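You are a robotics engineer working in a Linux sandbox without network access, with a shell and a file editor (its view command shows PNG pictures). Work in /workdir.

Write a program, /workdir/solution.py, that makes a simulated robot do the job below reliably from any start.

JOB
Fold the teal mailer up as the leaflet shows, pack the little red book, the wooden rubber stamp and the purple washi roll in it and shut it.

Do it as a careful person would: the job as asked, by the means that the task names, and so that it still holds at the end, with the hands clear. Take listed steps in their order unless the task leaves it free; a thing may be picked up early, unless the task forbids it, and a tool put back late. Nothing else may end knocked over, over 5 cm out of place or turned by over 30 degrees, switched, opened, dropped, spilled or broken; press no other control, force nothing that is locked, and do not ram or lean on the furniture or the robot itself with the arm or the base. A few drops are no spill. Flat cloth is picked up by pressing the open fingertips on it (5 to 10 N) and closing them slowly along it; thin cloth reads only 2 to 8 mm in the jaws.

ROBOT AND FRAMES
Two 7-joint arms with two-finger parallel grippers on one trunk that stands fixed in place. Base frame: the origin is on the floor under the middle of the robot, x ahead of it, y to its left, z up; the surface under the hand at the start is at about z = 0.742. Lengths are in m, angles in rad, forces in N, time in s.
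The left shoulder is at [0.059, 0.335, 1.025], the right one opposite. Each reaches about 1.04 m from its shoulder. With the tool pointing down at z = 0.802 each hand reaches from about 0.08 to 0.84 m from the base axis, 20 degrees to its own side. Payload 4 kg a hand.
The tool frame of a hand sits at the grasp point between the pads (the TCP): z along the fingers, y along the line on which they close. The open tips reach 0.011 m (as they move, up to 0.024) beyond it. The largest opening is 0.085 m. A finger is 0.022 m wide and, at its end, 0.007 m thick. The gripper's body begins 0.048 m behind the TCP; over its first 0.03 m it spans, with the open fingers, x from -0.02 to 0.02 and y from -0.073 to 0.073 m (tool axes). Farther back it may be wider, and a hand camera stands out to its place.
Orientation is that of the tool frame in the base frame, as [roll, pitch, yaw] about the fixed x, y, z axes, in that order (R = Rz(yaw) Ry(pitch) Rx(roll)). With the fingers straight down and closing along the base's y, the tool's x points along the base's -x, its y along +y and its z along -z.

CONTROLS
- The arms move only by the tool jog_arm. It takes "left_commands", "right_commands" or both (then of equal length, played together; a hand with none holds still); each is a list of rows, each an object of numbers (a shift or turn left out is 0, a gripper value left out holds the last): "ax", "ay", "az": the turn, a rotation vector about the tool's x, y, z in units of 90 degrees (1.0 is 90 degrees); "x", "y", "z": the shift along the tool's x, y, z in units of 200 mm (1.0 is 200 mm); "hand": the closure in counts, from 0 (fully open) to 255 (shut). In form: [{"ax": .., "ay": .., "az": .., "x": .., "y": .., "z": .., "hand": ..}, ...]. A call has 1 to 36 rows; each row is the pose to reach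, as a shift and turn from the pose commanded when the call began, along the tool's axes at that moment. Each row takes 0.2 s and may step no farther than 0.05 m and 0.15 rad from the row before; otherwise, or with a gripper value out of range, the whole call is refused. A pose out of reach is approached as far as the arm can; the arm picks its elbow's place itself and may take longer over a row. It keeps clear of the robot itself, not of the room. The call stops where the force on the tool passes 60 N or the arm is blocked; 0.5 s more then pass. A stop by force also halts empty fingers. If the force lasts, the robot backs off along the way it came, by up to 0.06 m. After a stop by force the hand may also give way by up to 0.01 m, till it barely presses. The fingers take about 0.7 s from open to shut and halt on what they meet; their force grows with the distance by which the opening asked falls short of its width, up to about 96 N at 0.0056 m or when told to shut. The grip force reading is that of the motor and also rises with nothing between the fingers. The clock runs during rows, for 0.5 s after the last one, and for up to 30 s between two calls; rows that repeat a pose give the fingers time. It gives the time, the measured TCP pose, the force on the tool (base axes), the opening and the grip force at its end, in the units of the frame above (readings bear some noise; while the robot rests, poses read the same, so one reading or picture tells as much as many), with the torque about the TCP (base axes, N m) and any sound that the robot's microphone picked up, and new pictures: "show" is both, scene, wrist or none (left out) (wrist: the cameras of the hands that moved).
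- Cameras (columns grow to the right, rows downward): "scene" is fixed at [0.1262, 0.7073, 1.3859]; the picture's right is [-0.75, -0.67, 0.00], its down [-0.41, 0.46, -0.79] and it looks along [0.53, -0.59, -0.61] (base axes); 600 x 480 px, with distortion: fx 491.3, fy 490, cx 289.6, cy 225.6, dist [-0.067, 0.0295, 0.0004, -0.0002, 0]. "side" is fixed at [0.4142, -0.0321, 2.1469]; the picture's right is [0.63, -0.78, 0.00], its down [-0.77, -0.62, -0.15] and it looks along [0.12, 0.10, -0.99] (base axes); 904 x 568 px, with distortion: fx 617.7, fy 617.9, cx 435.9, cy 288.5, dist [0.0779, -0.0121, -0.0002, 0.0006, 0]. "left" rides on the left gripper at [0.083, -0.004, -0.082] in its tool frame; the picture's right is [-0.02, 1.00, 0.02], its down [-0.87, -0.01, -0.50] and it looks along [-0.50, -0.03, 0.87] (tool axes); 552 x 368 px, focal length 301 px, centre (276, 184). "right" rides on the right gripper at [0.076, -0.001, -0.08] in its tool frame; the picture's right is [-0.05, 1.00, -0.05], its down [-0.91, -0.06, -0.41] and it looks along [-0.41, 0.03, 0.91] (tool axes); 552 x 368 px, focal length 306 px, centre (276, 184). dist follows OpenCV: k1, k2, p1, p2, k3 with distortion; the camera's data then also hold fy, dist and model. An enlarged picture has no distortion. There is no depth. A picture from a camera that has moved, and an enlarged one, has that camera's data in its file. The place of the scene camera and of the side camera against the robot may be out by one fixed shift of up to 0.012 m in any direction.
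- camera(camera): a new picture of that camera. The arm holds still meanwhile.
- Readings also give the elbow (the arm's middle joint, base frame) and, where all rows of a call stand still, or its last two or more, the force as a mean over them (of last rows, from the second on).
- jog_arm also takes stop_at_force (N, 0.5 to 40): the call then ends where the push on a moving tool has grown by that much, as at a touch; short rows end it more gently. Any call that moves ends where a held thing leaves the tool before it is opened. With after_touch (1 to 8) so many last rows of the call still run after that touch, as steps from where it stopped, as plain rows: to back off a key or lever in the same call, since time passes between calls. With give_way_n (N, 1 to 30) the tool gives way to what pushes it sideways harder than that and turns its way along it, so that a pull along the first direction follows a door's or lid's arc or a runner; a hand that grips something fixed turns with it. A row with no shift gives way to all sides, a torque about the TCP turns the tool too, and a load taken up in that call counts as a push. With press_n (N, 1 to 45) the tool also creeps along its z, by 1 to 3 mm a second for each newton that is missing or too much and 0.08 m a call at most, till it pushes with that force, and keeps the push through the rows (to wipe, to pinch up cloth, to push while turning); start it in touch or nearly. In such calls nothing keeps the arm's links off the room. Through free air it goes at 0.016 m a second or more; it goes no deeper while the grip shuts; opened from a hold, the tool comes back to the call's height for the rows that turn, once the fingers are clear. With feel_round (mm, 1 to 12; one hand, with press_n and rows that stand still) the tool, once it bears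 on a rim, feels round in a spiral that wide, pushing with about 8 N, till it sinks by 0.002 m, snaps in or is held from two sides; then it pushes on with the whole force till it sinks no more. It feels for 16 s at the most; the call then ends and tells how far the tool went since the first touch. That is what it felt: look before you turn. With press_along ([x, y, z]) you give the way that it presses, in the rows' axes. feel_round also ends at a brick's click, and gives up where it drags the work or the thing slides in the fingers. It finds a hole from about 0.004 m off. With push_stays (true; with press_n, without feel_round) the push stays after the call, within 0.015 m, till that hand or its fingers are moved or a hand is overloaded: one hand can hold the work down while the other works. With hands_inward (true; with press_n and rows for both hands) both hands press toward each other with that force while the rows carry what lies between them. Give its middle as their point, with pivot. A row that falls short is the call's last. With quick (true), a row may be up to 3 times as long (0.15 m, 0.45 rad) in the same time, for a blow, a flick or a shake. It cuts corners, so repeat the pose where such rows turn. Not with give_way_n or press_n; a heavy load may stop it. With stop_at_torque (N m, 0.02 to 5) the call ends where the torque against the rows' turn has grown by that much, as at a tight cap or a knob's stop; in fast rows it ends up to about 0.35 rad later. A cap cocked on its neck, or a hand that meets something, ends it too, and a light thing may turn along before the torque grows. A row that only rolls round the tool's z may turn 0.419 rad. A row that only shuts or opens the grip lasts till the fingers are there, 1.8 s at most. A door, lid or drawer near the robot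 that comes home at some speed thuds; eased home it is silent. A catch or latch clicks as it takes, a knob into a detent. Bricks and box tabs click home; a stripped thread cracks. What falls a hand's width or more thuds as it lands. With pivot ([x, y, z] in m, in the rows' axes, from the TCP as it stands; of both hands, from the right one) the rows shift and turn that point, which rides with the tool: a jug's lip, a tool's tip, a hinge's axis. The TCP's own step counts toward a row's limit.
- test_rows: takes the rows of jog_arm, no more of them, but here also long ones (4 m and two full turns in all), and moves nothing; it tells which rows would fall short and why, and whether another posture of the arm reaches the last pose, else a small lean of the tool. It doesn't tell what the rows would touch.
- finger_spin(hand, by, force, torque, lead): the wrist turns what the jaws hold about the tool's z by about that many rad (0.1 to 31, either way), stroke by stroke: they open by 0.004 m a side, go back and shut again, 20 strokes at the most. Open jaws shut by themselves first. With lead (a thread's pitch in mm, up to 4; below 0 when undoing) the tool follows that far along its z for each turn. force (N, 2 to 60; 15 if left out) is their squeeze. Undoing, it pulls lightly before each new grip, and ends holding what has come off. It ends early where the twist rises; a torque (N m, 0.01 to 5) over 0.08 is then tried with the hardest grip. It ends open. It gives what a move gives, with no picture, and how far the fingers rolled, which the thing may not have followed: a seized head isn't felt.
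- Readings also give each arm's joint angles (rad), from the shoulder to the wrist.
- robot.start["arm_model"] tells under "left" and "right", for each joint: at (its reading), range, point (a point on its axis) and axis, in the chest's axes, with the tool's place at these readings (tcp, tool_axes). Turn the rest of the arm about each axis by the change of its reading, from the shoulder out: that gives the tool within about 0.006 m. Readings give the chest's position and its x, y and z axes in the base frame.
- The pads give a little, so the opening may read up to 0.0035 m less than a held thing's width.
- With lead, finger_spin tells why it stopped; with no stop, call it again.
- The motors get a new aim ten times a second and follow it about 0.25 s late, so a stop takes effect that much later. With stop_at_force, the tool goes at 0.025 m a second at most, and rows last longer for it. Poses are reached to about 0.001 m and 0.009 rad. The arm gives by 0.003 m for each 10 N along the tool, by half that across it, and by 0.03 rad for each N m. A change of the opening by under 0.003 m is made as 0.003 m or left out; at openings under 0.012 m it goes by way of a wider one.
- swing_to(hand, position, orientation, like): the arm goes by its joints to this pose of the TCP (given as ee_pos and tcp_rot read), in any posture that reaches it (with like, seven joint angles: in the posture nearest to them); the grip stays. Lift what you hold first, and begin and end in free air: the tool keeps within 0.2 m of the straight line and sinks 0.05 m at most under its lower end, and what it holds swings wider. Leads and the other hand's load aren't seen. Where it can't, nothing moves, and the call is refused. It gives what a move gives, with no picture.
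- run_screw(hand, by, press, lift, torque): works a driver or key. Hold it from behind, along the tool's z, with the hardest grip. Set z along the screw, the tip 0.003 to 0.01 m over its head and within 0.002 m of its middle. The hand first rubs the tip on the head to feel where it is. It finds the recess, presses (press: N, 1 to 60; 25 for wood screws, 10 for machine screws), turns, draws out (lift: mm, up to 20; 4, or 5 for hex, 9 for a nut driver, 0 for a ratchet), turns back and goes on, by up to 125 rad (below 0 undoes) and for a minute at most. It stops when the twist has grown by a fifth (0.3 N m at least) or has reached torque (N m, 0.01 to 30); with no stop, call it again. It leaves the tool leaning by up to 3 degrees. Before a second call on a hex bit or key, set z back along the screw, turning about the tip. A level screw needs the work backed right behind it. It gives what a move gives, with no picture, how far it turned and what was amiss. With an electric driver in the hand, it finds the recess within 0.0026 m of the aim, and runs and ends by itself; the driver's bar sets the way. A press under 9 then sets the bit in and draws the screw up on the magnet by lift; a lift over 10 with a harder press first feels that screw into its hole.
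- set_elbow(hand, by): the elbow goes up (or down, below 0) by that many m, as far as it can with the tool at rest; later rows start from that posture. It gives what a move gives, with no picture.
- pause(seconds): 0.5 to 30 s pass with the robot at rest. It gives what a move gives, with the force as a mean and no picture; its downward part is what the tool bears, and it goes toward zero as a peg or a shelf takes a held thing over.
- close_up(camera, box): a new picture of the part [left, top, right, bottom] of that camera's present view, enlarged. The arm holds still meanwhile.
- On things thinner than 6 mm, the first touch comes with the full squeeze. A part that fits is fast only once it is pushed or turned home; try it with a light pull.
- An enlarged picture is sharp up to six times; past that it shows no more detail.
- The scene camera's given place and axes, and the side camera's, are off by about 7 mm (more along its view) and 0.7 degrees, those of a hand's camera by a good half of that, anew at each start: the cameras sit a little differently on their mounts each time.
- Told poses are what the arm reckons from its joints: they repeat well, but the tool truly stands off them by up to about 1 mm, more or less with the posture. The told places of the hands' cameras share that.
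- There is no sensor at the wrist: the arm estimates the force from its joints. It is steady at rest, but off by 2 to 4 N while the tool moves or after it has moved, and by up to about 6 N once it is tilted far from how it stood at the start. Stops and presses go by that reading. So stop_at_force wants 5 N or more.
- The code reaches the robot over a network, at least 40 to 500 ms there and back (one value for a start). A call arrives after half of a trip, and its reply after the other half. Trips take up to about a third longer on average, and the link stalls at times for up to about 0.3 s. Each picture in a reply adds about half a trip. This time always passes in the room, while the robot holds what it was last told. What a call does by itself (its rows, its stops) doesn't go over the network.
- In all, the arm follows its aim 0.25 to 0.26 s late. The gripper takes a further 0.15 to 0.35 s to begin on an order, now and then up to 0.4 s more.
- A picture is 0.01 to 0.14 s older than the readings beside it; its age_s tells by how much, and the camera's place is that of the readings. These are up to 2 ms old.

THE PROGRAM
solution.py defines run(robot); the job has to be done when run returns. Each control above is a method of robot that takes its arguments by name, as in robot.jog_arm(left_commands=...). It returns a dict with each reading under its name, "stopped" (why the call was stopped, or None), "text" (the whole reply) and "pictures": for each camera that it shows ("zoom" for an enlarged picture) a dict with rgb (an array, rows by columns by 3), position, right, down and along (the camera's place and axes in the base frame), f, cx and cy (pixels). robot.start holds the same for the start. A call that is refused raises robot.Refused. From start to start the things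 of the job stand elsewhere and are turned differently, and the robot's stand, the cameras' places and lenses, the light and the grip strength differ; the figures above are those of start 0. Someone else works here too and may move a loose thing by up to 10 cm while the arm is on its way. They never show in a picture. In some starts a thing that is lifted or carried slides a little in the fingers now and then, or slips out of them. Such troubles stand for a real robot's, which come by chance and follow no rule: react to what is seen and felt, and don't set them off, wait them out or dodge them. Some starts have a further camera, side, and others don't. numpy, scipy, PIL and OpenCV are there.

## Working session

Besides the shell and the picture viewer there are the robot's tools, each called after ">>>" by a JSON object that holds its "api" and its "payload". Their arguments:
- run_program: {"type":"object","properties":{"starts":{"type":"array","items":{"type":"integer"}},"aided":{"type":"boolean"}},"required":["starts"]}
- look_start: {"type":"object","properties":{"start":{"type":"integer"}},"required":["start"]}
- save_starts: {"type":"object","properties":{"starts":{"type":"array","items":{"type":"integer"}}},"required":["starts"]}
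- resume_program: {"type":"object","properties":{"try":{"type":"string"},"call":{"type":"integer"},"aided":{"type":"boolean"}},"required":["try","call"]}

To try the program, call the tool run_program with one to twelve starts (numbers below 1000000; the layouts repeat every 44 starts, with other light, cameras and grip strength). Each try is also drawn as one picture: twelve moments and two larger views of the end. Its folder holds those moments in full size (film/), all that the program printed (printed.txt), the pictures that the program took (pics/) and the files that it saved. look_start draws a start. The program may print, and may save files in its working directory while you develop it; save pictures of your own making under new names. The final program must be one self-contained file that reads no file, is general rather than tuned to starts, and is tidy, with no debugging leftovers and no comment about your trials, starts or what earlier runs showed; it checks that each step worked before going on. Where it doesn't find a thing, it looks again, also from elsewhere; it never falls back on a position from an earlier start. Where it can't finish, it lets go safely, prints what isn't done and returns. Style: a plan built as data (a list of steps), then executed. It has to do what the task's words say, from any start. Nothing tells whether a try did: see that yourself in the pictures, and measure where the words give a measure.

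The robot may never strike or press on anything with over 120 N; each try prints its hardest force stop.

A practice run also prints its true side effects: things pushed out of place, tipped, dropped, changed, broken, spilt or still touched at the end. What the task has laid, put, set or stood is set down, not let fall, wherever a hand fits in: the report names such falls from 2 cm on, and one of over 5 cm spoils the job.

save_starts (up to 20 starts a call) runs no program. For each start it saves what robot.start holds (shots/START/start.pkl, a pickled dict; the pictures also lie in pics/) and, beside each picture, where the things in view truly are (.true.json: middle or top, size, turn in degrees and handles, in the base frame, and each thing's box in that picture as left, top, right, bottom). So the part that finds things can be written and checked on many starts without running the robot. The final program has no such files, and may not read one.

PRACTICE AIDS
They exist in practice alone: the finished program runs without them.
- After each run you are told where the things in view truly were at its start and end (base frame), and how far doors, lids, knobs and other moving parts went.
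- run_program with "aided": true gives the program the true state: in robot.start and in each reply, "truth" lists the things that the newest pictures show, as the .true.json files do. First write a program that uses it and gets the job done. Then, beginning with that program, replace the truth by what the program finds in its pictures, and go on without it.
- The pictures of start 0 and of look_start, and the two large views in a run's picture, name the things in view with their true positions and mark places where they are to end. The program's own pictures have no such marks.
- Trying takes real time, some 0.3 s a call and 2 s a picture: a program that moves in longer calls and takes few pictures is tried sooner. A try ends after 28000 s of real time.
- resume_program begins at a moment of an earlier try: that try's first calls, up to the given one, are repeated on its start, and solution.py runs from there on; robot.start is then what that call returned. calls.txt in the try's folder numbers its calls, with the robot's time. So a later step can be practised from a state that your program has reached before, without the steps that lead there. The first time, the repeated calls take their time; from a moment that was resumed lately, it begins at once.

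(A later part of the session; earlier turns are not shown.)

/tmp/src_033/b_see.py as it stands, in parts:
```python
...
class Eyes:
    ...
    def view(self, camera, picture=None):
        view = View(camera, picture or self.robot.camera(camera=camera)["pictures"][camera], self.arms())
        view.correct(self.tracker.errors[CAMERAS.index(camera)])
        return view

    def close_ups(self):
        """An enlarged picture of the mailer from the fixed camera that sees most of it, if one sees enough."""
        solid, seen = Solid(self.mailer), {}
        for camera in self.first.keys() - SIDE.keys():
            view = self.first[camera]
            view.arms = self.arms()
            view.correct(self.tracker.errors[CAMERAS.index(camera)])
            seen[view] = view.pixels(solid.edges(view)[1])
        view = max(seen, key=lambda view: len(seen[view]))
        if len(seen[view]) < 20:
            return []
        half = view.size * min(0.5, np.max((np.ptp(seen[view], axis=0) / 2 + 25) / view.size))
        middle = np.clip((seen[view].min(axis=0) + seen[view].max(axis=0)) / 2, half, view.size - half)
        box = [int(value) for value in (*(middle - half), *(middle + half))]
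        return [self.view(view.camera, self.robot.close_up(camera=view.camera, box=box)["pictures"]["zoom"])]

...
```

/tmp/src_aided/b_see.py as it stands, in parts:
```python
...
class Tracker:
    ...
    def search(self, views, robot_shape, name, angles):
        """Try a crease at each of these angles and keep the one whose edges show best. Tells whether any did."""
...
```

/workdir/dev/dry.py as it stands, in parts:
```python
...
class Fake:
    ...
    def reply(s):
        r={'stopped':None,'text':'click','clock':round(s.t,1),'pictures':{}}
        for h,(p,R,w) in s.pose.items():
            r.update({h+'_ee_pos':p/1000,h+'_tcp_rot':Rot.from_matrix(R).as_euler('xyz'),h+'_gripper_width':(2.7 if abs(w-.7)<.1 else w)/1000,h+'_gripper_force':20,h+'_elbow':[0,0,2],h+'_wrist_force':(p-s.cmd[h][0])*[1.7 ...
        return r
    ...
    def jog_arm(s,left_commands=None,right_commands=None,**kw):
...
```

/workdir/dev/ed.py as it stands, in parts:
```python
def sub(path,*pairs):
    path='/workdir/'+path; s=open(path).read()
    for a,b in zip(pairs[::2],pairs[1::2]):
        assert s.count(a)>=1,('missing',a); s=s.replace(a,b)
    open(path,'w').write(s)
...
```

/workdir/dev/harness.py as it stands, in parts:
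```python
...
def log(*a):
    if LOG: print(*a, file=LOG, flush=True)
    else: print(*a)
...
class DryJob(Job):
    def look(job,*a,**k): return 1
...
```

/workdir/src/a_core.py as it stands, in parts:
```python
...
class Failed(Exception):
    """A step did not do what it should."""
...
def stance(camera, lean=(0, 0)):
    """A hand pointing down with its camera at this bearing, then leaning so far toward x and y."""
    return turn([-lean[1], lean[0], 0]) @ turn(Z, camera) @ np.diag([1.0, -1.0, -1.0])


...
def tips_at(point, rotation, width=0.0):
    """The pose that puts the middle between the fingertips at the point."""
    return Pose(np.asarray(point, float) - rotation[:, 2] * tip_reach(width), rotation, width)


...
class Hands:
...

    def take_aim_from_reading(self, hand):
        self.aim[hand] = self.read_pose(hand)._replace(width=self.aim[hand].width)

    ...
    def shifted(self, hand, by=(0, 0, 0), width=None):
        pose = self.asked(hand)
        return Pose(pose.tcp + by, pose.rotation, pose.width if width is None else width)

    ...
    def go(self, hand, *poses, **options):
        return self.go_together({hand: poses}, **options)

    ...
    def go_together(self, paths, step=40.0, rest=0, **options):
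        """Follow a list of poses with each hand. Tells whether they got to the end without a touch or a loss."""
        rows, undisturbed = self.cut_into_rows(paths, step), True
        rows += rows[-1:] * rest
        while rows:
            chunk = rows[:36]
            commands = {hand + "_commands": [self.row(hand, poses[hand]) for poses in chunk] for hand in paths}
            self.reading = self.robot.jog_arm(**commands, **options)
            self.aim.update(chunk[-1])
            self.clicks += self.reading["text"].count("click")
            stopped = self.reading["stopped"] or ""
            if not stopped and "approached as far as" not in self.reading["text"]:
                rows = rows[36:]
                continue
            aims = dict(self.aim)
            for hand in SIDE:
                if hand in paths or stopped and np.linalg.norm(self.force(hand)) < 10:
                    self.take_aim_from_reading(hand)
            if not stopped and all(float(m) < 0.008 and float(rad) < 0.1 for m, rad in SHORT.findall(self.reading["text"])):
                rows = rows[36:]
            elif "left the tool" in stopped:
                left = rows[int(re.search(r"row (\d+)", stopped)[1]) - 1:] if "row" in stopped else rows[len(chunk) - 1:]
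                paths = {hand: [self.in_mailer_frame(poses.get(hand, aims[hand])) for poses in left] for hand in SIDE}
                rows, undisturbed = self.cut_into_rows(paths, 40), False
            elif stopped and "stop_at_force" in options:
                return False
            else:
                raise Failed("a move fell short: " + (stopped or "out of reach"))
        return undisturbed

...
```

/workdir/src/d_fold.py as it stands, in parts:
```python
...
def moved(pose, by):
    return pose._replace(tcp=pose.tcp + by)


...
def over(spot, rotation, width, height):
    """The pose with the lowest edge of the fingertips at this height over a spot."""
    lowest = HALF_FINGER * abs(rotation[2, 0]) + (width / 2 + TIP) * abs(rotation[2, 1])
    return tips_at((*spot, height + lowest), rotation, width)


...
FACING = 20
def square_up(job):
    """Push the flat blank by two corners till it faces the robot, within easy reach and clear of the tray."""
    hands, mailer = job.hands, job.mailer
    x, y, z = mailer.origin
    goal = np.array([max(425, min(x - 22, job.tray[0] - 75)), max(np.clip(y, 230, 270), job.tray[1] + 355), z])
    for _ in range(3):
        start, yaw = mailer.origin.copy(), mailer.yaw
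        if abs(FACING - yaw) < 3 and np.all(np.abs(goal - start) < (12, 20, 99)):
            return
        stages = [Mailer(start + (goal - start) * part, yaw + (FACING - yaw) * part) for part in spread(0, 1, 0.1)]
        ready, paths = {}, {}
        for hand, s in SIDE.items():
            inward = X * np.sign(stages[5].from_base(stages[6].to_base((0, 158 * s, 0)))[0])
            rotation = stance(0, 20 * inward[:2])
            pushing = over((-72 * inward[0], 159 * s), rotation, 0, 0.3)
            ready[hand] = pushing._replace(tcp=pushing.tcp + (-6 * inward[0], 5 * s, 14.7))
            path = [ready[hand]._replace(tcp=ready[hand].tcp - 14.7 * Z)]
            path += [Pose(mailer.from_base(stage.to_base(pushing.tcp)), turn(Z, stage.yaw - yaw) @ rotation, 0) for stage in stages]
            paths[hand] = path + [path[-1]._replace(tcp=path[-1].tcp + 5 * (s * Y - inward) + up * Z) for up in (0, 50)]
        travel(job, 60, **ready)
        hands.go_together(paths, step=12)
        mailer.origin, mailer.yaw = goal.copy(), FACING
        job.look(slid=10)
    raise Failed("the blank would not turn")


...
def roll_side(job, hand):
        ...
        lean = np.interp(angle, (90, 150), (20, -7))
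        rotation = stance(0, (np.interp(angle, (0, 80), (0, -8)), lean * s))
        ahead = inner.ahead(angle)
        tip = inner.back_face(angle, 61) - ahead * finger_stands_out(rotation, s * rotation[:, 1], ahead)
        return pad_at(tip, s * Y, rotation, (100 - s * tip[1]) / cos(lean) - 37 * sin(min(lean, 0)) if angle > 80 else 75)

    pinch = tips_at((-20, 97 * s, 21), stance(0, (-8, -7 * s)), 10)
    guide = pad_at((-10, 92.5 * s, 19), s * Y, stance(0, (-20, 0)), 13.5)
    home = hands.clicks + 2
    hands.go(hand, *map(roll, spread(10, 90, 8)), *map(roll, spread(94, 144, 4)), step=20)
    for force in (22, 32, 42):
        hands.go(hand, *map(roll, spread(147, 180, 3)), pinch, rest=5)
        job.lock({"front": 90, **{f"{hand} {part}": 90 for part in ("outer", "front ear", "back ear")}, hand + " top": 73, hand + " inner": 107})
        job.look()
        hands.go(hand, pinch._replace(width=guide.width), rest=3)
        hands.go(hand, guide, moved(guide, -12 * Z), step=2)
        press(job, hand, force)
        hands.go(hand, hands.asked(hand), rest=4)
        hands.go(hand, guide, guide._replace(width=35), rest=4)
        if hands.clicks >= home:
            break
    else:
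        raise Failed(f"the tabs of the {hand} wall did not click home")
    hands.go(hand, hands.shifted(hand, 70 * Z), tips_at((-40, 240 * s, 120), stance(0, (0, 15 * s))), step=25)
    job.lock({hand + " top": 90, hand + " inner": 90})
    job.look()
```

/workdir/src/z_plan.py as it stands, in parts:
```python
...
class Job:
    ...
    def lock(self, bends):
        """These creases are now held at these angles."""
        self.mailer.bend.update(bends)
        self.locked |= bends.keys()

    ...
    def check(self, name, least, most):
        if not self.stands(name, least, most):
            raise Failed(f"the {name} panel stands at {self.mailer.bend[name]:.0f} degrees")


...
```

```bash
cd /workdir && for d in runs/03[2-6]_start*; do echo $d $(awk '/^== /{s=$2} s==4 && /LOOK/{print $3,$4,$5} s==4 && /square_up/{print $4,$5}' $d/log.txt | tr '\n' ' '); done; cat dev/data.py dev/t6.py
```

```text
runs/032_start0 L(27.1 235.6 moved(-14 47 12)
runs/032_start12 L(56.0 178.7 moved(-63 37 -16)
runs/032_start2 L(-51.2 125.4 moved(-40 -45 -22)
runs/032_start5 L(-4.0 157.7 moved(33 -9 39)
runs/033_start1 L(72.4 185.4 moved(-1 3 -0)
runs/033_start12 L(55.3 178.6 moved(1 -5 0)
runs/033_start2 L(-51.3 125.2 moved(-3 8 0)
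runs/033_start3 L(-64.8 131.0 moved(1 8 -1)
runs/033_start4 L(-136.3 160.2 moved(-2 -7 -1)
runs/033_start6 L(-4.0 183.3 moved(-1 -5 -1)
runs/033_start7 L(73.6 183.9 moved(-1 -4 -0)
runs/033_start9 L(-49.5 167.8 moved(-0 4 0)
runs/034_start12
runs/035_start12
runs/036_start11 L(-51.9 181.4 moved(-0 2 0)
runs/036_start12 L(55.6 178.3 moved(1 -7 0)
runs/036_start13 L(-21.9 190.3 moved(0 -5 -1)
runs/036_start14 L(3.3 218.5 moved(4 -40 -1) L(71.2 203.8 moved(2 -34 0) L(74.8 197.6 moved(1 -27 0) 944, in
runs/036_start15 L(-62.4 175.8 moved(-1 -5 -1)
runs/036_start16 L(-20.4 183.6 moved(-0 -4 -1)
runs/036_start2 L(-51.6 125.8 moved(-3 11 1)
runs/036_start8 L(-72.2 156.9 moved(-1 -5 -0)
"""labelled looks of earlier runs"""
import sys,glob,os,re,json,pickle,types,numpy as np,cv2
np.set_printoptions(precision=1,suppress=True,linewidth=200)
S=types.ModuleType('S'); exec(compile('\n'.join(open(f).read() for f in sorted(glob.glob('/workdir/src/*.py'))),'src','exec'),S.__dict__)
def picture(f):
    p=json.load(open(f[:-4]+'.json')); p['rgb']=cv2.imread(f)[...,::-1]; c=os.path.basename(f)[:-4].split('_')[1]
    return S.View('scene' if c=='zoom' else c,p,None)
def elbow(hand,pose):
    s=S.SIDE[hand]; sh=np.array([59,335*s,1025.]); w=pose.tcp-pose.rotation[:,2]*310; d=np.linalg.norm(w-sh); n=(w-sh)/d; L1,L2=421,314
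    a=(L1**2-L2**2+d*d)/(2*d); h=np.sqrt(max(L1**2-a*a,0)); u=np.array([0,0.4*s,1]); u=u-n*(u@n); u/=np.linalg.norm(u); return sh+a*n+h*u
def looks(run,start):
    d=f'/workdir/runs/{run:03d}_start{start}'; calls=[l for l in open(d+'/calls.txt') if re.match(r'\s*\d+',l)]
    ispic=[('camera' in l or 'close_up' in l) for l in calls]; allp=sorted(glob.glob(d+'/pics/*.png')); pics=[f for f in allp if not os.path.basename(f).startswith('000')]
    step={}; cur=0; fn=''
    for l in open(d+'/log.txt'):
        if l.startswith('== '): cur=int(l.split()[1])
        elif 'LOOK' in l: step[int(l.split()[0])]=(cur,fn)
        elif re.match(r'\d+ \d+s',l): fn=l.split()[2]
    for f in sorted(glob.glob(d+'/look_*.pkl')):
        c=int(f[-7:-4]); L=pickle.load(open(f,'rb')); n=sum(ispic[:c]); k=0
        while c and ispic[c-1-k]: k+=1
        L['files']=pics[n-k:n][:3] if c else [f for f in allp if os.path.basename(f).startswith('000') and 'side' not in f]
        L['call']=c; L['step']=step.get(c); L['poses']={h:S.Pose(*p) for h,p in L['poses'].items()}
        L['shape']=np.vstack([S.arm_shape(h,p,elbow(h,p)) for h,p in L['poses'].items()]); yield L
def short(n): return ''.join(w[0] for w in n.split()) if ' ' in n else n
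def draw(views,mailer,shape,w=780):
    out=[]
    for v in views:
        k=w/v.size[0]; im=cv2.resize(v.rgb.astype(np.uint8)[...,::-1],None,fx=k,fy=k); pa,P,A=S.Solid(mailer).edges(v,np.ones(len(S.RIM_PANEL),bool),shape); o=S.edge_offsets(v,P,A,2.5)
        for p,x in zip(v.pixels(P),o): cv2.circle(im,tuple(np.int32((p+.5)*k*8)),12,(0,255,0) if abs(x)<1 else (0,255,255) if x==x else (0,0,255),-1,cv2.LINE_AA,3)
        out.append(cv2.copyMakeBorder(im,0,int(w*.8)+1-im.shape[0],0,0,0))
    return out
NAMES={'book':'little red book','stamp':'wooden rubber stamp','roll':'purple washi roll'}
def shot(i):
    s=pickle.load(open(f'/workdir/shots/{i}/start.pkl','rb'))
    T={t['name']:t for f in glob.glob(f'/workdir/shots/{i}/pics/*.true.json') for t in (lambda j:j if isinstance(j,list) else j['things'])(json.load(open(f)))}
    return s,T
def unpack(d):
    v=S.View.__new__(S.View); v.__dict__.update(d); v.rgb=cv2.imdecode(d['rgb'],1).astype(np.float32); return v
# replay looks of steps a..b with other worked creases: t6.py 'glob' a b name,name
import sys; sys.path.insert(0,'dev'); from data import *
a,b=int(sys.argv[2]),int(sys.argv[3]); worked=[w for w in sys.argv[4].split(',') if w]
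def load(f):
    L=pickle.load(open(f,'rb')); m=S.Mailer(); K=S.Tracker(m); V=[unpack(v) for v in L['views']]; K.adopt(L['state'],V); K.covariance=L['cov'].copy()
    t=S.Mailer(); t.__dict__.update(L['truth'] or m.__dict__); return L,m,K,V,t
for d in sorted(glob.glob('runs/'+sys.argv[1])):
    cur=0; o=[]
    for l in open(d+'/log.txt'):
        if l.startswith('== '): cur=int(l.split()[1])
        elif 'LOOK' in l and a<=cur<=b:
            c=int(l.split()[0]); L,m,K,V,t=load(f'{d}/look_{c:03d}.pkl'); sh=K.follow(V,worked or L['worked'])
            e=np.r_[t.from_base(m.origin)[:2],m.yaw-t.yaw]
            o.append(' '.join(f"{m.bend[n]:.0f}[{t.bend[n]:.0f}]" for n in worked or L['worked'])+(f' E{np.abs(e).max():.0f}' if np.abs(e).max()>2 else '')+f' {sh:.2f}')
    print(d[5:],' | '.join(o),flush=True)
```

```bash
cd /workdir && sed -n '1,/^class Eyes/p' src/b_see.py; cat src/c_things.py
```

```text
# ---------------------------------------------------------------- seeing the mailer

CAMERAS = ("left", "right", "scene", "side")


def unit(vectors):
    return vectors / np.maximum(np.linalg.norm(vectors, axis=-1, keepdims=True), 1e-9)


def ramp(values, low, high):
    return np.clip((values - low) / (high - low), 0, 1)


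def teal(colours):
    red, green, blue = np.moveaxis(colours, -1, 0)
    return ramp((np.minimum(green, blue) - red) / (np.maximum(green, blue) + 12), 0.12, 0.26)


class View:
    """A picture, the place that it was taken from, and balls that cover the robot as it stood then."""

    def __init__(self, camera, picture, arms):
        self.camera, self.arms = camera, arms
        self.focal, self.centre = picture["f"], np.array([picture["cx"], picture["cy"]]) - 0.5
        self.told_place = self.place = np.array(picture["position"]) * 1000
        self.told_axes = self.axes = np.array([picture[axis] for axis in ("right", "down", "along")])
        rgb = np.ascontiguousarray(picture["rgb"], np.float32)
        if picture.get("dist") is not None:
            lens, plain = (np.array([[self.focal, 0, self.centre[0]], [0, f, self.centre[1]], [0, 0, 1]]) for f in (picture["fy"], self.focal))
            rgb = cv2.undistort(rgb, lens, np.array(picture["dist"], float), None, plain)
        self.rgb = cv2.GaussianBlur(rgb, (0, 0), 0.7)
        self.size = np.array(rgb.shape[1::-1])

    def correct(self, error):
        """Allow for the shift and turn by which the camera sits off its told place."""
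        self.place = self.told_place + error[:3] @ self.told_axes
        self.axes = turn(error[3:]).T @ self.told_axes

    def pixels(self, points):
        seen = (points - self.place) @ self.axes.T
        return np.where(seen[..., 2:] > 10, self.focal * seen[..., :2] / np.maximum(seen[..., 2:], 10) + self.centre, -99)

    def shows(self, points):
        pixels = self.pixels(points)
        return np.all((pixels > 2) & (pixels < self.size - 3), axis=-1)

    def blocked(self, points):
        """Whether the robot may be in the way of each line of sight."""
        centres, sights = self.arms[:, :3] - self.place, points - self.place
        along = unit(sights) @ centres.T
        abreast = np.clip(along, 0, np.linalg.norm(sights, axis=1, keepdims=True))
        gap = np.sum(centres ** 2, axis=1) - self.arms[:, 3] ** 2
        return np.any((gap > 0) & (gap - 2 * abreast * along + abreast ** 2 < 0), axis=1)

    def card_evidence(self):
        """Far points all over the picture, and for each how much speaks for card on the way there."""
        pixels = np.stack(np.meshgrid(*[np.arange(8, size - 4, 18) for size in self.size]), axis=-1).reshape(-1, 2)
        points = self.place + 900 * np.column_stack([(pixels - self.centre) / self.focal, np.ones(len(pixels))]) @ self.axes
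        evidence = teal(self.colours(points[None])[0]) - 0.5
        return points, evidence * ((evidence > 0) | ~self.blocked(points))

    def colours(self, points):
        """The colours at a two-way array of points."""
        pixels = np.clip(self.pixels(points), -9, 9999).astype(np.float32)
        return cv2.remap(self.rgb, pixels, None, cv2.INTER_LINEAR, borderMode=cv2.BORDER_REPLICATE)


def level_grid(middle, reach, step):
    """Points of a level square; x grows with the column and y with the row."""
    across = np.arange(-reach, reach + step / 2, step)
    return np.asarray(middle, float) + across[None, :, None] * X + across[:, None, None] * Y


def find_blank(view, height):
    """Match the flat blank's outline against the teal on the table. Gives the match, 0 to 1, and the mailer."""
    step, grid = 5.0, level_grid((520, 200, height), 800, 5.0)
    evidence = ((teal(view.colours(grid)) - 0.3) * view.shows(grid)).astype(np.float32)
    best = 0, None
    for yaw in range(-180, 180, 3):
        shape = np.zeros((141, 141), np.float32)
        for panel in PANELS.values():
            cv2.fillPoly(shape, [np.int32((panel.outline @ turn(Z, yaw)[:2, :2].T / step + 70) * 16)], 1, shift=4)
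        pattern = 2 * shape - cv2.dilate(shape, np.ones((13, 13)))
        _, match, _, (column, row) = cv2.minMaxLoc(cv2.filter2D(evidence, -1, pattern / np.abs(pattern).sum() * 2, borderType=cv2.BORDER_CONSTANT))
        if match > best[0]:
            best = match, Mailer(grid[row, column], yaw)
    return best


def trace_blank():
    """Points all round each panel, the way out at each, whether it is on a cut edge, and a map of the flat blank."""
    chart = np.full((1400, 1400), -1, np.int16)
    rims = []
    for index, panel in enumerate(PANELS.values()):
        cv2.fillPoly(chart, [np.int32(np.round(2 * panel.outline + 700))], index)
        sense = np.sign(cv2.contourArea(panel.outline.astype(np.float32), True))
        for a, b in zip(panel.outline, np.roll(panel.outline, -1, axis=0)):
            count = int(np.linalg.norm(b - a) / 4.5)
            rims += [(index, *(a + (b - a) * (k + 0.5) / count), CARD / 2, *np.cross([*unit(b - a), 0], sense * Z)) for k in range(count)]
    panel, point, out = np.hsplit(np.array(rims), [1, 4])
    column, row = np.int32(2 * (point + 1.5 * out) + 700).T[:2]
    plain = np.abs(point[:, 1]) < 250
    return panel[plain, 0].astype(int), point[plain], out[plain], chart[row, column][plain] < 0, chart


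RIM_PANEL, RIM_POINT, RIM_OUT, RIM_CUT, CHART = trace_blank()
CREASES = list(PANELS)


def hangs_on(name, crease):
    return name is not None and (name == crease or hangs_on(PANELS[name].parent, crease))


CARRIES = np.array([[hangs_on(name, crease) for name in PANELS] for crease in PANELS])


class Solid:
    """The mailer's panels, placed in the robot's frame."""

    def __init__(self, mailer):
        placed = mailer.placements().values()
        self.origin = mailer.origin
        self.rotations = np.array([mailer.axes @ rotation for rotation, _ in placed])
        self.shifts = mailer.to_base([shift for _, shift in placed])

    def first_hit(self, eye, points):
        """How far each line of sight runs till it meets card."""
        rays = np.einsum("nj,pjk->pnk", unit(points - eye), self.rotations)
        starts = np.einsum("pj,pjk->pk", eye - self.shifts, self.rotations)[:, None]
        reach = (CARD / 2 - starts[..., 2]) / np.where(np.abs(rays[..., 2]) < 1e-6, 1e-6, rays[..., 2])
        cells = np.clip(2 * (starts + reach[..., None] * rays) + 700.5, 0, 1399).astype(int)
        hit = (CHART[cells[..., 1], cells[..., 0]] == np.arange(len(PANELS))[:, None]) & (reach > 0)
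        return np.where(hit, reach, np.inf).min(axis=0)

    def overlap(self, views, evidence):
        return sum(np.isfinite(self.first_hit(view.place, points)) @ weight for view, (points, weight) in zip(views, evidence))

    def edges(self, view, chosen=slice(None)):
        """Those rim points at which the teal should end in a view: their panels, places and the ways across the edge."""
        panel = RIM_PANEL[chosen]
        rotations = self.rotations[panel]
        points, out = (np.einsum("njk,nk->nj", rotations, flat[chosen]) for flat in (RIM_POINT, RIM_OUT))
        points += self.shifts[panel]
        face = rotations[:, :, 2] * np.sign(np.sum(rotations[:, :, 2] * (view.place - points), axis=1, keepdims=True))
        points += CARD / 2 * face
        distance, ray = np.linalg.norm(points - view.place, axis=1), unit(points - view.place)
        facing, cut_facing = -np.sum(face * ray, axis=1), -np.sum(out * ray, axis=1)
        across = unit(out * facing[:, None] - face * cut_facing[:, None])
        inside, near, beyond = self.first_hit(view.place, np.vstack([points + by * across for by in (-1.5, 2, 5)])).reshape(3, -1)
        cut_shows = RIM_CUT[chosen] & (CARD * cut_facing > np.maximum(1.5, 2 * distance / view.focal)) & (near > distance) & (beyond > distance - 15)
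        good = (view.shows(points + 4 * across) & view.shows(points - 4 * across) & ~view.blocked(points)
                & (facing > 0.15) & (np.hypot(facing, cut_facing) > 0.4) & (distance > 40)
                & (inside > distance - 12) & (cut_shows | np.isinf(near) & np.isinf(beyond)))
        return panel[good], points[good], across[good]

    def leverage(self, view, panel, points, across):
        """How far edge points move across their edges for a change of each entry in the tracker's state."""
        def moment(about):
            return np.radians(np.cross(points - about, across))

        bends = [moment(rotation @ part.hinge + shift) @ rotation @ np.cross(part.out, Z) * carried[panel]
                 for part, rotation, shift, carried in zip(PANELS.values(), self.rotations, self.shifts, CARRIES)]
        camera = -np.hstack([across @ view.axes.T, moment(view.place) @ view.axes.T])
        return np.column_stack([across, moment(self.origin)[:, 2], *bends, *[camera * (name == view.camera) for name in CAMERAS]])


def edge_offsets(view, points, across, reach):
    """How far out from each point the teal ends in the picture; not a number where it does not end within reach."""
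    if not len(points):
        return np.zeros(0)
    along = np.arange(-np.ceil(np.max(reach)) - 3, np.ceil(np.max(reach)) + 3.1, 0.5)
    colours = view.colours(points[:, None] + along[:, None] * across[:, None])
    card, along = teal(colours), along[5:-5]
    drop = np.minimum(card[:, :-10], card[:, 2:-8]) - np.minimum(card[:, 8:-2], card[:, 10:])
    slope = np.linalg.norm(colours[:, 6:-4] - colours[:, 4:-6], axis=2)
    crossing = (card[:, 4:-6] > 0.5) & (card[:, 5:-5] <= 0.5) & (drop > 0.6)
    nearest = along[np.where(crossing, np.abs(along), np.inf).argmin(axis=1)]
    blur = np.maximum(0.7, 1.5 * np.linalg.norm(points - view.place, axis=1, keepdims=True) / view.focal)
    weight = slope ** 3 * np.exp(-0.5 * ((along - nearest[:, None]) / blur) ** 2) + 1e-9
    offsets = weight @ along / weight.sum(axis=1)
    return np.where(crossing.any(axis=1) & (np.abs(offsets) < reach), offsets, np.nan)


class Tracker:
    """A Kalman filter on the mailer's edges for its place and turn, its creases, and how each camera really sits."""

    BENDS = slice(4, 4 + len(PANELS))

    def __init__(self, mailer):
        self.mailer = mailer
        self.errors = np.zeros((len(CAMERAS), 6))
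        on_hand, fixed = [4, 4, 9, 0.45, 0.45, 0.45], [10, 10, 18, 0.8, 0.8, 0.8]
        self.covariance = np.diag(np.square([30, 30, 8, 3] + [0.0] * len(PANELS) + 2 * on_hand + 2 * fixed))

    def state(self):
        return np.r_[self.mailer.origin, self.mailer.yaw, list(self.mailer.bend.values()), self.errors.ravel()]

    def adopt(self, state, views):
        self.mailer.origin, self.mailer.yaw = state[:3].copy(), state[3]
        self.mailer.bend.update(zip(PANELS, state[self.BENDS]))
        self.errors = state[self.BENDS.stop:].reshape(-1, 6)
        for view in views:
            view.correct(self.errors[CAMERAS.index(view.camera)])

    def may_have_slid(self, by):
        self.covariance[:4, :4] += np.diag(np.square([by, by, 0, by / 3]))

    def may_have_bent(self, name, by):
        index = 4 + CREASES.index(name)
        self.covariance[index] = self.covariance[:, index] = 0
        self.covariance[index, index] = by ** 2

    def firm_rims(self):
        """The rim points that hang on no crease whose angle is still to be found."""
        return ~CARRIES[np.diag(self.covariance)[self.BENDS] > 36].any(axis=0)[RIM_PANEL]

    def felt_table(self, height):
        gain = self.covariance[2] / (self.covariance[2, 2] + 0.1)
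        self.adopt(self.state() + gain * (height - self.mailer.origin[2]), [])
        self.covariance -= np.outer(gain, self.covariance[2])

    def search_place(self, views):
        """Find the mailer again, by the area that it covers, after it has slid far."""
        evidence, state = [view.card_evidence() for view in views], self.state()

        def misfit(change):
            self.mailer.origin, self.mailer.yaw = state[:3] + (*change[:2], 0), state[3] + change[2] / 3
            return np.linalg.norm(change) / 10 - Solid(self.mailer).overlap(views, evidence)

        tries = [minimize(misfit, np.zeros(3), method="Nelder-Mead", options=dict(initial_simplex=np.eye(4, 3) * by, xatol=1, fatol=1)) for by in (40, -40)]
        misfit(min(tries, key=lambda found: found.fun).x)
        self.may_have_slid(10)

    def search_bend(self, views, name):
        """Try a crease at all angles and keep the one that shows best, unless nothing shows at any."""
        self.may_have_bent(name, 3)
        chosen, evidence = CARRIES[CREASES.index(name)][RIM_PANEL] & self.firm_rims(), [view.card_evidence() for view in views]
        expected, scores, overlaps = self.mailer.bend[name], [], []
        angles = np.r_[expected, np.arange(min(-50 if "ear" in name else 0, expected - 25), expected + 25, 2.5)]
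        for angle in angles:
            solid = Solid(self.mailer.bent(**{name: angle}))
            offsets = np.concatenate([edge_offsets(view, *solid.edges(view, chosen)[1:], 4) for view in views])
            scores.append(np.sum(np.nan_to_num(1 - (offsets / 3.5) ** 2, nan=-0.3)))
            overlaps.append(solid.overlap(views, evidence))
        surprise = ramp(np.abs(angles - expected), 0, 30)
        merit = scores * (1 - surprise / 2) - 8 * np.sqrt(surprise) + np.minimum(0, np.subtract(overlaps, max(overlaps)) + 8)
        self.mailer.bend[name] = angles[np.argmax(merit)]

    def fit(self, views, tolerances, trial=False):
        """Draw the estimate to the edges in the views. Tells what share of the edges then lies where it should."""
        prior, chosen = self.state(), self.firm_rims()
        for tolerance in tolerances:
            solid, information, pull, found = Solid(self.mailer), 0 * self.covariance, 0 * prior, []
            for view in views:
                panel, points, across = solid.edges(view, chosen)
                offsets = edge_offsets(view, points, across, 2.5 * tolerance)
                seen = np.isfinite(offsets)
                leverage = solid.leverage(view, panel[seen], points[seen], across[seen])
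                weight = 1 / (1 + (offsets[seen] / tolerance) ** 2) ** 2 / (2 + seen.sum() / 40)
                information += leverage.T * weight @ leverage
                pull += leverage.T * weight @ (offsets[seen] + leverage @ (self.state() - prior))
                found.extend(seen)
            covariance = np.linalg.solve(np.eye(len(prior)) + self.covariance @ information, self.covariance)
            self.adopt(prior + covariance @ pull, views)
        if not trial:
            self.covariance = (covariance + covariance.T) / 2
        return (sum(found) + 10) / (len(found) + 10)

    def follow(self, views, worked):
        """Bring the estimate up to date after work on these creases."""
        for name in worked:
            self.may_have_bent(name, 10)
        before = self.state()
        if self.fit(views, (5, 4, 3, 2), trial=True) < 0.6:
            self.adopt(before, views)
            self.search_place(views)
            before = self.state()
            self.fit(views, (5, 4, 3, 2), trial=True)
        for name in worked:
            self.search_bend(views, name)
            before[4 + CREASES.index(name)] = self.mailer.bend[name]
        self.adopt(before, views)
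        return self.fit(views, (5, 4, 3, 2, 1.5, 1, 1))


def arm_shape(hand, pose, elbow):
    """Balls that cover an arm and its hand, as rows of centre and radius."""
    half, end = pose.width / 2, tip_reach(pose.width)
    pairs = [(0, half + 5, end - 7, 15), (0, half + 6, end - 20, 15), (0, half + 7, end - 33, 16), (0, half + 17, end - 46, 24),
             (0, half / 2 + 44, -52, 24), (0, 58, -75, 26), (0, half / 2 + 10, -52, 26), (58, 22, -146, 34)]
    balls = [(x, s * y, z, radius) for x, y, z, radius in pairs for s in (1, -1)]
    balls += [(0, 0, z, 50) for z in range(-100, -340, -35)] + [(83, 0, -92, 28), (-42, 0, -98, 28)]
    balls = [(*(pose.tcp + pose.rotation @ ball[:3]), ball[3]) for ball in np.array(balls)]
    for joint in (SHOULDER[hand], pose.tcp - WRIST * pose.rotation[:, 2]):
        balls += [(*centre, 56) for centre in np.linspace(joint, elbow, 11)]
    return np.array(balls)


class Eyes:

# ---------------------------------------------------------------- seeing the things

Patch = namedtuple("Patch", "oval shift length width tint")
Look = namedtuple("Look", "height patches")
Thing = namedtuple("Thing", "top yaw length width match face")
LOOKS = {
    "book": Look(16, [Patch(False, 0, 76, 56, (0.68, -0.12, -0.3)), Patch(False, 2.3, 63.5, 48, (0.04, -0.1, 0.55)),
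                      Patch(True, 1, 38, 28, (-0.12, 0, 0.05))]),
    "stamp": Look(17, [Patch(False, 0, 42, 48, (0.25, -0.29, 0.1)), Patch(True, 0, 24, 26, (0.14, -0.12, -0.35))]),
    "roll": Look(16, [Patch(True, 0, 48, 48, (0.24, 0.42, -0.15)), Patch(True, 0, 32.7, 32.7, (0.08, 0.08, 0.4)),
                      Patch(True, 0, 28.6, 28.6, (0, 0, -0.45))]),
}
TINT_WEIGHT = np.array([1, 1, 0.5], np.float32)


def tints(colours):
    """Redness, blueness and brightness, on scales on which light and colour cast only add a constant."""
    red, green, blue = np.moveaxis(np.log(colours + 8), -1, 0)
    return np.stack([red - green, blue - green, green], axis=-1) * TINT_WEIGHT


def covers(patch, points):
    half = np.array([patch.length, patch.width]) / 2
    off = np.abs(points[..., :2] - (patch.shift, 0))
    outside = (np.linalg.norm(off / half, axis=-1) - 1) * half.min() if patch.oval else np.max(off - half, axis=-1)
    return ramp(outside, 1.2, -1.2)[..., None]


def sketch(look, slant=(0, 0, 0)):
    """The tints on and round a thing's top, a pixel to the mm, on a neutral ground and with the side that a slanting view shows."""
    body = look.patches[0]
    points = grid_under(np.zeros((body.width + 9, body.length + 9)))
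    side = np.max([covers(body, points + np.multiply(slant, look.height * part)) for part in (0.5, 1)], axis=0)
    picture = side * (*body.tint[:2], body.tint[2] - 0.5)
    for patch in look.patches:
        picture += covers(patch, points) * (patch.tint - picture)
    return (picture * TINT_WEIGHT).astype(np.float32)


def grid_under(picture):
    rows, columns = (np.arange(count) - count // 2 for count in picture.shape[:2])
    return columns[None, :, None] * X + rows[:, None, None] * Y


def face_of(view, look, top, yaw, length):
    """The tints on a thing's top as a view shows them, brought to the size of its sketch."""
    points = grid_under(sketch(look)[6:-6, 6:-6]) * length / look.patches[0].length @ turn(Z, yaw).T + top
    return cv2.GaussianBlur(tints(view.colours(points)), (0, 0), 0.8)


def fit_thing(view, look, face, top, yaw):
    """Shift, turn and scale a thing's face, or else its sketch, till it matches the view best."""
    body, ray = look.patches[0], (top - view.place) @ turn(Z, yaw)
    picture = sketch(look, ray / -ray[2]) if face is None else face
    points = grid_under(picture)

    def placed(guess):
        return points * guess[3] / body.length @ turn(Z, yaw + guess[2] * (not body.oval)).T + top + (*guess[:2], 0)

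    def standard(tint):
        tint = tint[shown] - tint[shown].mean(axis=0)
        return tint.ravel() / max(np.linalg.norm(tint), 0.06 * np.sqrt(shown.sum()))

    def misfit(guess):
        return np.sum((standard(tints(view.colours(placed(guess)))) - wanted) ** 2) + ((guess[3] / body.length - 1) / 0.25) ** 4

    start = np.array([0, 0, 0, body.length], float)
    shown = view.shows(placed(start))
    if shown.mean() < 0.6:
        return Thing(top, yaw, body.length, body.width, 0, face)
    wanted = standard(picture)
    best = minimize(misfit, start, method="Nelder-Mead", options=dict(initial_simplex=start + np.eye(5, 4) * 3, xatol=0.2, fatol=1e-3))
    top, yaw, length = top + (*best.x[:2], 0), yaw + best.x[2] * (not body.oval), best.x[3]
    if face is None and shown.all():
        face = face_of(view, look, top, yaw, length)
    return Thing(top, yaw, length, length * body.width / body.length, 1 - best.fun / 2, face)


def match_thing(view, look, face, top, reach):
    body = look.patches[0]
    picture = np.ascontiguousarray((sketch(look) if face is None else face)[::2, ::2])
    grid, hints = level_grid((0, 0, 0), 2 * int(reach / 2 + body.length / 4 + 3), 2.0), []
    for yaw in [0] if body.oval else range(0, 360, 10):
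        points = grid @ turn(Z, yaw).T + top
        seen = tints(view.colours(points))
        match = cv2.matchTemplate(seen, picture, cv2.TM_CCOEFF_NORMED)
        contrast = cv2.matchTemplate(seen, picture, cv2.TM_CCOEFF) / np.sum((picture - picture.mean(axis=(0, 1))) ** 2)
        middles = points[len(picture) // 2:, picture.shape[1] // 2:][:len(match), :match.shape[1]]
        _, best, _, (column, row) = cv2.minMaxLoc(match * ramp(contrast, 0.1, 0.5) * view.shows(middles))
        hints.append((best, yaw, middles[row, column]))
    hints.sort(key=lambda hint: -hint[0])
    return max((fit_thing(view, look, face, middle, yaw) for _, yaw, middle in hints[:5]), key=lambda thing: thing.match)


def find_thing(view, look, face, foot, reach):
    """A thing that stands within reach of a spot, known by its sketch or else by the face that it showed before; or None."""
    thing = match_thing(view, look, None, foot + look.height * Z, reach)
    if thing.match < 0.7 and face is not None:
        again = match_thing(view, look, face, foot + look.height * Z, reach)
        thing = again if again.match > 0.72 else thing
    return thing._replace(face=face if thing.face is None else thing.face) if thing.match > 0.6 else None
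```

```bash
cd /workdir && export OMP_NUM_THREADS=1; (python3 dev/t6.py '036_*' 15 15 'right inner' > /tmp/o1 &  python3 dev/t6.py '036_*' 18 18 'left inner' > /tmp/o2; wait); cat /tmp/o1 /tmp/o2
```

```text
036_start11 107[107] 0.94 | 95[92] 0.90
036_start12 107[110] 0.95 | 96[92] 0.93
036_start13 107[110] 0.96 | 96[93] 0.95
036_start14 
036_start15 107[105] 0.98 | 96[91] 0.95
036_start16 107[103] 0.92 | 96[90] 0.95
036_start2 114[108] 0.95 | 96[92] 0.89
036_start8 107[108] 0.97 | 95[93] 0.95
036_start11 112[110] 0.91 | 95[92] 0.92
036_start12 107[104] 0.81 | 96[90] 0.89
036_start13 107[108] 0.97 | 90[92] 0.86
036_start14 
036_start15 107[101] 0.96 | 107[93] 0.95 | 107[88] 0.96
036_start16 113[110] 0.94 | 95[92] 0.89
036_start2 107[107] 0.99 | 96[90] 0.95
036_start8 107[109] 0.94 | 96[91] 0.97
```

```bash
cd /workdir && cat > /tmp/e.py <<'EOF'
import sys; sys.path.insert(0,'dev'); from ed import *
sub('src/a_core.py','''    def take_aim_from_reading(self, hand):''','''    def heard(self, reply):
        self.clicks += reply["text"].count("click")
        return reply

    def take_aim_from_reading(self, hand):''',
'''            self.reading = self.robot.jog_arm(**commands, **options)
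            self.aim.update(chunk[-1])
            self.clicks += self.reading["text"].count("click")
''','''            self.reading = self.heard(self.robot.jog_arm(**commands, **options))
            self.aim.update(chunk[-1])
''')
sub('src/b_see.py','picture or self.robot.camera(camera=camera)["pictures"][camera]','picture or self.hands.heard(self.robot.camera(camera=camera))["pictures"][camera]',
'self.robot.close_up(camera=view.camera, box=box)["pictures"]["zoom"]','self.hands.heard(self.robot.close_up(camera=view.camera, box=box))["pictures"]["zoom"]')
sub('src/d_fold.py','''            break
    else:
        raise Failed(f"the tabs of the {hand} wall did not click home")
    hands.go(hand, hands.shifted(hand, 70 * Z), tips_at((-40, 240 * s, 120), stance(0, (0, 15 * s))), step=25)
    job.lock({hand + " top": 90, hand + " inner": 90})
    job.look()''','''            break
    hands.go(hand, hands.shifted(hand, 70 * Z), tips_at((-40, 240 * s, 120), stance(0, (0, 15 * s))), step=25)
    job.lock(rolled)
    job.check(hand + " inner", 0 if hands.clicks >= home else 75, 120)
    job.lock(rolled)''',
'''    home = hands.clicks + 2
''','''    home, rolled = hands.clicks + 2, {hand + " top": 90, hand + " inner": 90}
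''',
'''    goal = np.array([max(425, min(x - 22, job.tray[0] - 75)), max(np.clip(y, 230, 270), job.tray[1] + 355), z])
    for _ in range(3):
        start, yaw = mailer.origin.copy(), mailer.yaw
        if abs(FACING - yaw) < 3 and np.all(np.abs(goal - start) < (12, 20, 99)):
            return
''','''    goal = np.array([max(425, min(x - 22, job.tray[0] - 75)), max(np.clip(y, 210, 270), job.tray[1] + 355), z])
    for _ in range(3):
        start, yaw = mailer.origin.copy(), mailer.yaw
        if abs(FACING - yaw) < 3 and np.all(np.abs(goal - start) < (12, 20, 99)):
            return
''',
'''            rotation = stance(0, 20 * inward[:2])
            pushing = over((-72 * inward[0], 159 * s), rotation, 0, 0.3)
            ready[hand] = pushing._replace(tcp=pushing.tcp + (-6 * inward[0], 5 * s, 14.7))
            path = [ready[hand]._replace(tcp=ready[hand].tcp - 14.7 * Z)]
''','''            rotation = stance(0, 16 * inward[:2])
            pushing = over((-72 * inward[0], 159 * s), rotation, 0, -0.5)
            ready[hand] = moved(pushing, (-6 * inward[0], 5 * s, 15))
            path = [moved(ready[hand], -15 * Z)]
''',
'''[path[-1]._replace(tcp=path[-1].tcp + 5 * (s * Y - inward) + up * Z) for up in (0, 50)]''','''[moved(path[-1], 5 * (s * Y - inward) + up * Z) for up in (0, 50)]''',
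'''    raise Failed("the blank would not turn")''','''    if abs(FACING - mailer.yaw) > 8:
        raise Failed("the blank would not turn")''')
sub('dev/harness.py','''            return r
        return call''','''            elif 'heard' in r['text']: log('   ! (in picture)',[l for l in r['text'].split('\\n') if 'heard' in l])
            return r
        return call''')
EOF
python3 /tmp/e.py; cat dev/ed.py; grep -n "heard\|rolled" src/*.py | head -20
```

```text
def sub(path,*pairs):
    path='/workdir/'+path; s=open(path).read()
    for a,b in zip(pairs[::2],pairs[1::2]):
        assert s.count(a)>=1,('missing',a); s=s.replace(a,b)
    open(path,'w').write(s)
def between(path,a,b,new):
    path='/workdir/'+path; s=open(path).read(); i=s.index(a); j=s.index(b,i) if b else len(s); open(path,'w').write(s[:i]+new+s[j:])
src/a_core.py:212:    def heard(self, reply):
src/a_core.py:270:            self.reading = self.heard(self.robot.jog_arm(**commands, **options))
src/b_see.py:312:        view = View(camera, picture or self.hands.heard(self.robot.camera(camera=camera))["pictures"][camera], self.arms())
src/b_see.py:330:        return [self.view(view.camera, self.hands.heard(self.robot.close_up(camera=view.camera, box=box))["pictures"]["zoom"])]
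src/d_fold.py:359:    home, rolled = hands.clicks + 2, {hand + " top": 90, hand + " inner": 90}
src/d_fold.py:373:    job.lock(rolled)
src/d_fold.py:375:    job.lock(rolled)
```

```bash
cd /workdir && for s in 2 8 11 12 13 15 16; do echo "#### $s"; awk '/^== /{s=$2} /ERR|LOST|SEAT|COVERED|NONE|   !/{print s": "$0} /lift_by_edge/{n[s]++} END{print "lift calls",n[5],n[6]}' runs/036_start$s/log.txt | python3 -c "
import sys,re
for l in sys.stdin:
    if 'heard: click' in l: continue
    m=re.search(r'ERR\(([^)]*)\)',l)
    if m and max(abs(float(x)) for x in m[1].split()[:2])<(2.6 if 'LOOK' in l else 3.5): continue
    if 'the push on' in l or 'touch' in l: continue
    print(' '.join(l.split())[:140])
"; done
```

```text
#### 2
2: 1 FIND book 0.79 (-117 -477 22 51) w50.8 ERR(1 5 3 1 -1)
2: 1 FIND stamp 0.81 (-159 -410 23 43) w47.2 ERR(1 4 3 0 -1)
7: ! stopped in row 3 (right hand): the held thing left the tool
15: ! stopped in row 25 (right hand): the held thing left the tool
21: SEAT 0.95 scale 1.004 -0.1 (-0.2 0.2 4.6)
21: COVERED 4140 True
22: SEAT 0.75 scale 0.979 -0.1 (0.1 0.6 6.2)
22: COVERED 5930 True
23: SEAT 0.82 scale 0.995 -0.2 (-3.6 0.4 4.6)
23: COVERED 7665 True
lift calls 7 9
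#### 8
2: 0 FIND book 0.75 (174 -405 22 -1) w56.7 ERR(-9 4 3 0 -2)
2: 0 FIND stamp 0.81 (88 -427 23 2) w46.4 ERR(-6 6 2 -0 -2)
2: 0 FIND roll 0.89 (19 -411 22 -9) w50.6 ERR(-4 5 3 -0 -1)
7: ! stopped in row 3 (right hand): the held thing left the tool
21: SEAT 0.95 scale 1.005 0.1 (-1.4 -0.3 5.0)
21: COVERED 4697 True
22: SEAT 0.88 scale 0.979 -0.3 (-0.6 0.2 7.0)
22: COVERED 6259 True
23: SEAT 0.79 scale 1.000 -0.1 (-0.6 0.5 4.1)
23: COVERED 8081 True
lift calls 7 9
#### 11
2: 0 FIND roll NONE (-295 -348 10 0)
7: ! stopped in row 3 (right hand): the held thing left the tool
21: SEAT 0.95 scale 0.997 -0.1 (-1.2 -0.5 6.3)
21: COVERED 4307 True
22: SEAT 0.72 scale 0.964 -0.3 (0.4 0.1 6.7)
22: COVERED 6113 True
23: SEAT 0.85 scale 1.002 -0.2 (-2.7 0.6 4.4)
23: COVERED 7854 True
lift calls 7 9
#### 12
2: 0 FIND book 0.81 (-250 -406 22 48) w59.7 ERR(-5 0 2 -0 -0)
2: 0 FIND stamp 0.78 (-299 -361 23 -36) w48.5 ERR(-5 1 2 -0 1)
2: 0 FIND roll 0.92 (-340 -314 22 -36) w46.8 ERR(-5 1 2 0 2)
18: ! stopped in row 25 (left hand): the held thing left the tool
21: ! stopped in row 5 (right hand): the force on the tool changed by as much as was asked
21: SEAT 0.95 scale 1.001 -0.0 (-3.0 0.0 6.7)
21: COVERED 4280 True
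22: SEAT 0.87 scale 0.987 -0.3 (-0.3 1.5 8.8)
22: COVERED 6061 True
23: SEAT 0.83 scale 0.997 -0.1 (-2.0 1.1 3.6)
23: COVERED 7645 True
25: 323 LOOK moved(1 -0 0) 0.95 ERR(-0.3 -2.6 0.4) rw=91[89]
26: 327 LOOK moved(1 -0 -0) 0.92 ERR(0.4 -2.6 0.3)
lift calls 6 9
#### 13
7: ! stopped in row 3 (right hand): the held thing left the tool
15: ! stopped in row 4 (right hand): the held thing left the tool
21: SEAT 0.92 scale 0.996 -0.0 (-1.5 -0.6 6.2)
21: COVERED 3664 True
22: SEAT 0.83 scale 0.980 -0.5 (1.4 1.4 6.9)
22: COVERED 5489 True
23: SEAT 0.76 scale 1.005 -0.3 (-0.3 1.4 4.9)
23: COVERED 7243 True
lift calls 6 10
#### 15
2: 0 FIND book 0.83 (219 -356 22 66) w55.0 ERR(-5 -1 2 -0 -0)
2: 0 FIND stamp NONE (153 -412 13 0)
2: 2 FIND roll NONE (65 -412 12 0)
2: 4 FIND roll 0.85 (64 -408 22 23) w49.4 ERR(-1 5 2 -0 0)
15: ! stopped in row 4 (right hand): the held thing left the tool
lift calls 5 8
#### 16
7: ! stopped in row 3 (right hand): the held thing left the tool
21: SEAT 0.97 scale 1.002 0.1 (-0.9 -0.2 5.5)
21: COVERED 4009 True
22: SEAT 0.86 scale 0.979 -0.3 (1.1 1.1 6.8)
22: COVERED 5895 True
23: SEAT 0.85 scale 0.999 -0.2 (-3.0 0.3 3.6)
23: COVERED 7655 True
lift calls 6 9
```

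```bash
cd /workdir && cat > /tmp/e.py <<'EOF'
import sys; sys.path.insert(0,'dev'); from ed import *
sub('src/d_fold.py','''    job.lock(rolled)
    job.check(hand + " inner", 0 if hands.clicks >= home else 75, 120)
    job.lock(rolled)''','''    mailer.bend.update(rolled)
    if hands.clicks < home:
        job.check(hand + " inner", 75, 120)
    job.lock(rolled)
    job.look()''')
EOF
python3 /tmp/e.py; SIDE=1 dev/b2; python3 dev/dry.py 470 240 20 0 30 | tail -5; cat > dev/n <<'EOF'
#!/bin/bash
# dev/n RUN [starts] : notable lines
r=$(printf %03d $1); shift; st="$@"; [ -z "$st" ] && st=$(ls -d /workdir/runs/${r}_start* | sed 's/.*start//')
for s in $st; do echo "#### $s"; awk '/^== /{s=$2} /ERR|LOST|SEAT|COVERED|NONE|   !|Failed|Error/{print s": "$0} /lift_by_edge/{n[s]++} /LOOK/{k[s]++} /^[0-9]+ [0-9]+s /{t=$2} END{print "lift calls",n[5],n[6],"looks",k[4],k[5],k[6],k[10],k[12],k[15],k[18],k[25],k[27],"t",t}' /workdir/runs/${r}_start$s/log.txt | python3 -c "
import sys,re
for l in sys.stdin:
    if '! heard: click, click' in l or re.match(r'(7|15|18): .*left the tool',l) or l.startswith('2: ') and 'NONE' not in l: continue
    m=re.search(r'ERR\(([^)]*)\)',l)
    if m and max(abs(float(x)) for x in m[1].split()[:2])<(3 if 'LOOK' in l else 3.5): continue
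    m=re.search(r'SEAT (\S+) scale \S+ (\S+)',l)
    if m and m[2]!='False' and float(m[1])>.68 and abs(float(m[2]))<1: continue
    if 'COVERED' in l and 'True' in l: continue
    print(' '.join(l.split())[:150])
"; done
EOF
chmod +x dev/n
```

```text
  t=585.0 l n= 8 lid:0(pad1@0) flap:-3(pad-1@0)
  t=588.5 l n=13 lid:-4(pad1@4)
  t=598.2 l n=21 lid:-4(pad-1@3) flap:0(backing-1@4)
  t=601.7 l n=13 lid:-1(pad-1@0)
time 601.7000000000003
```

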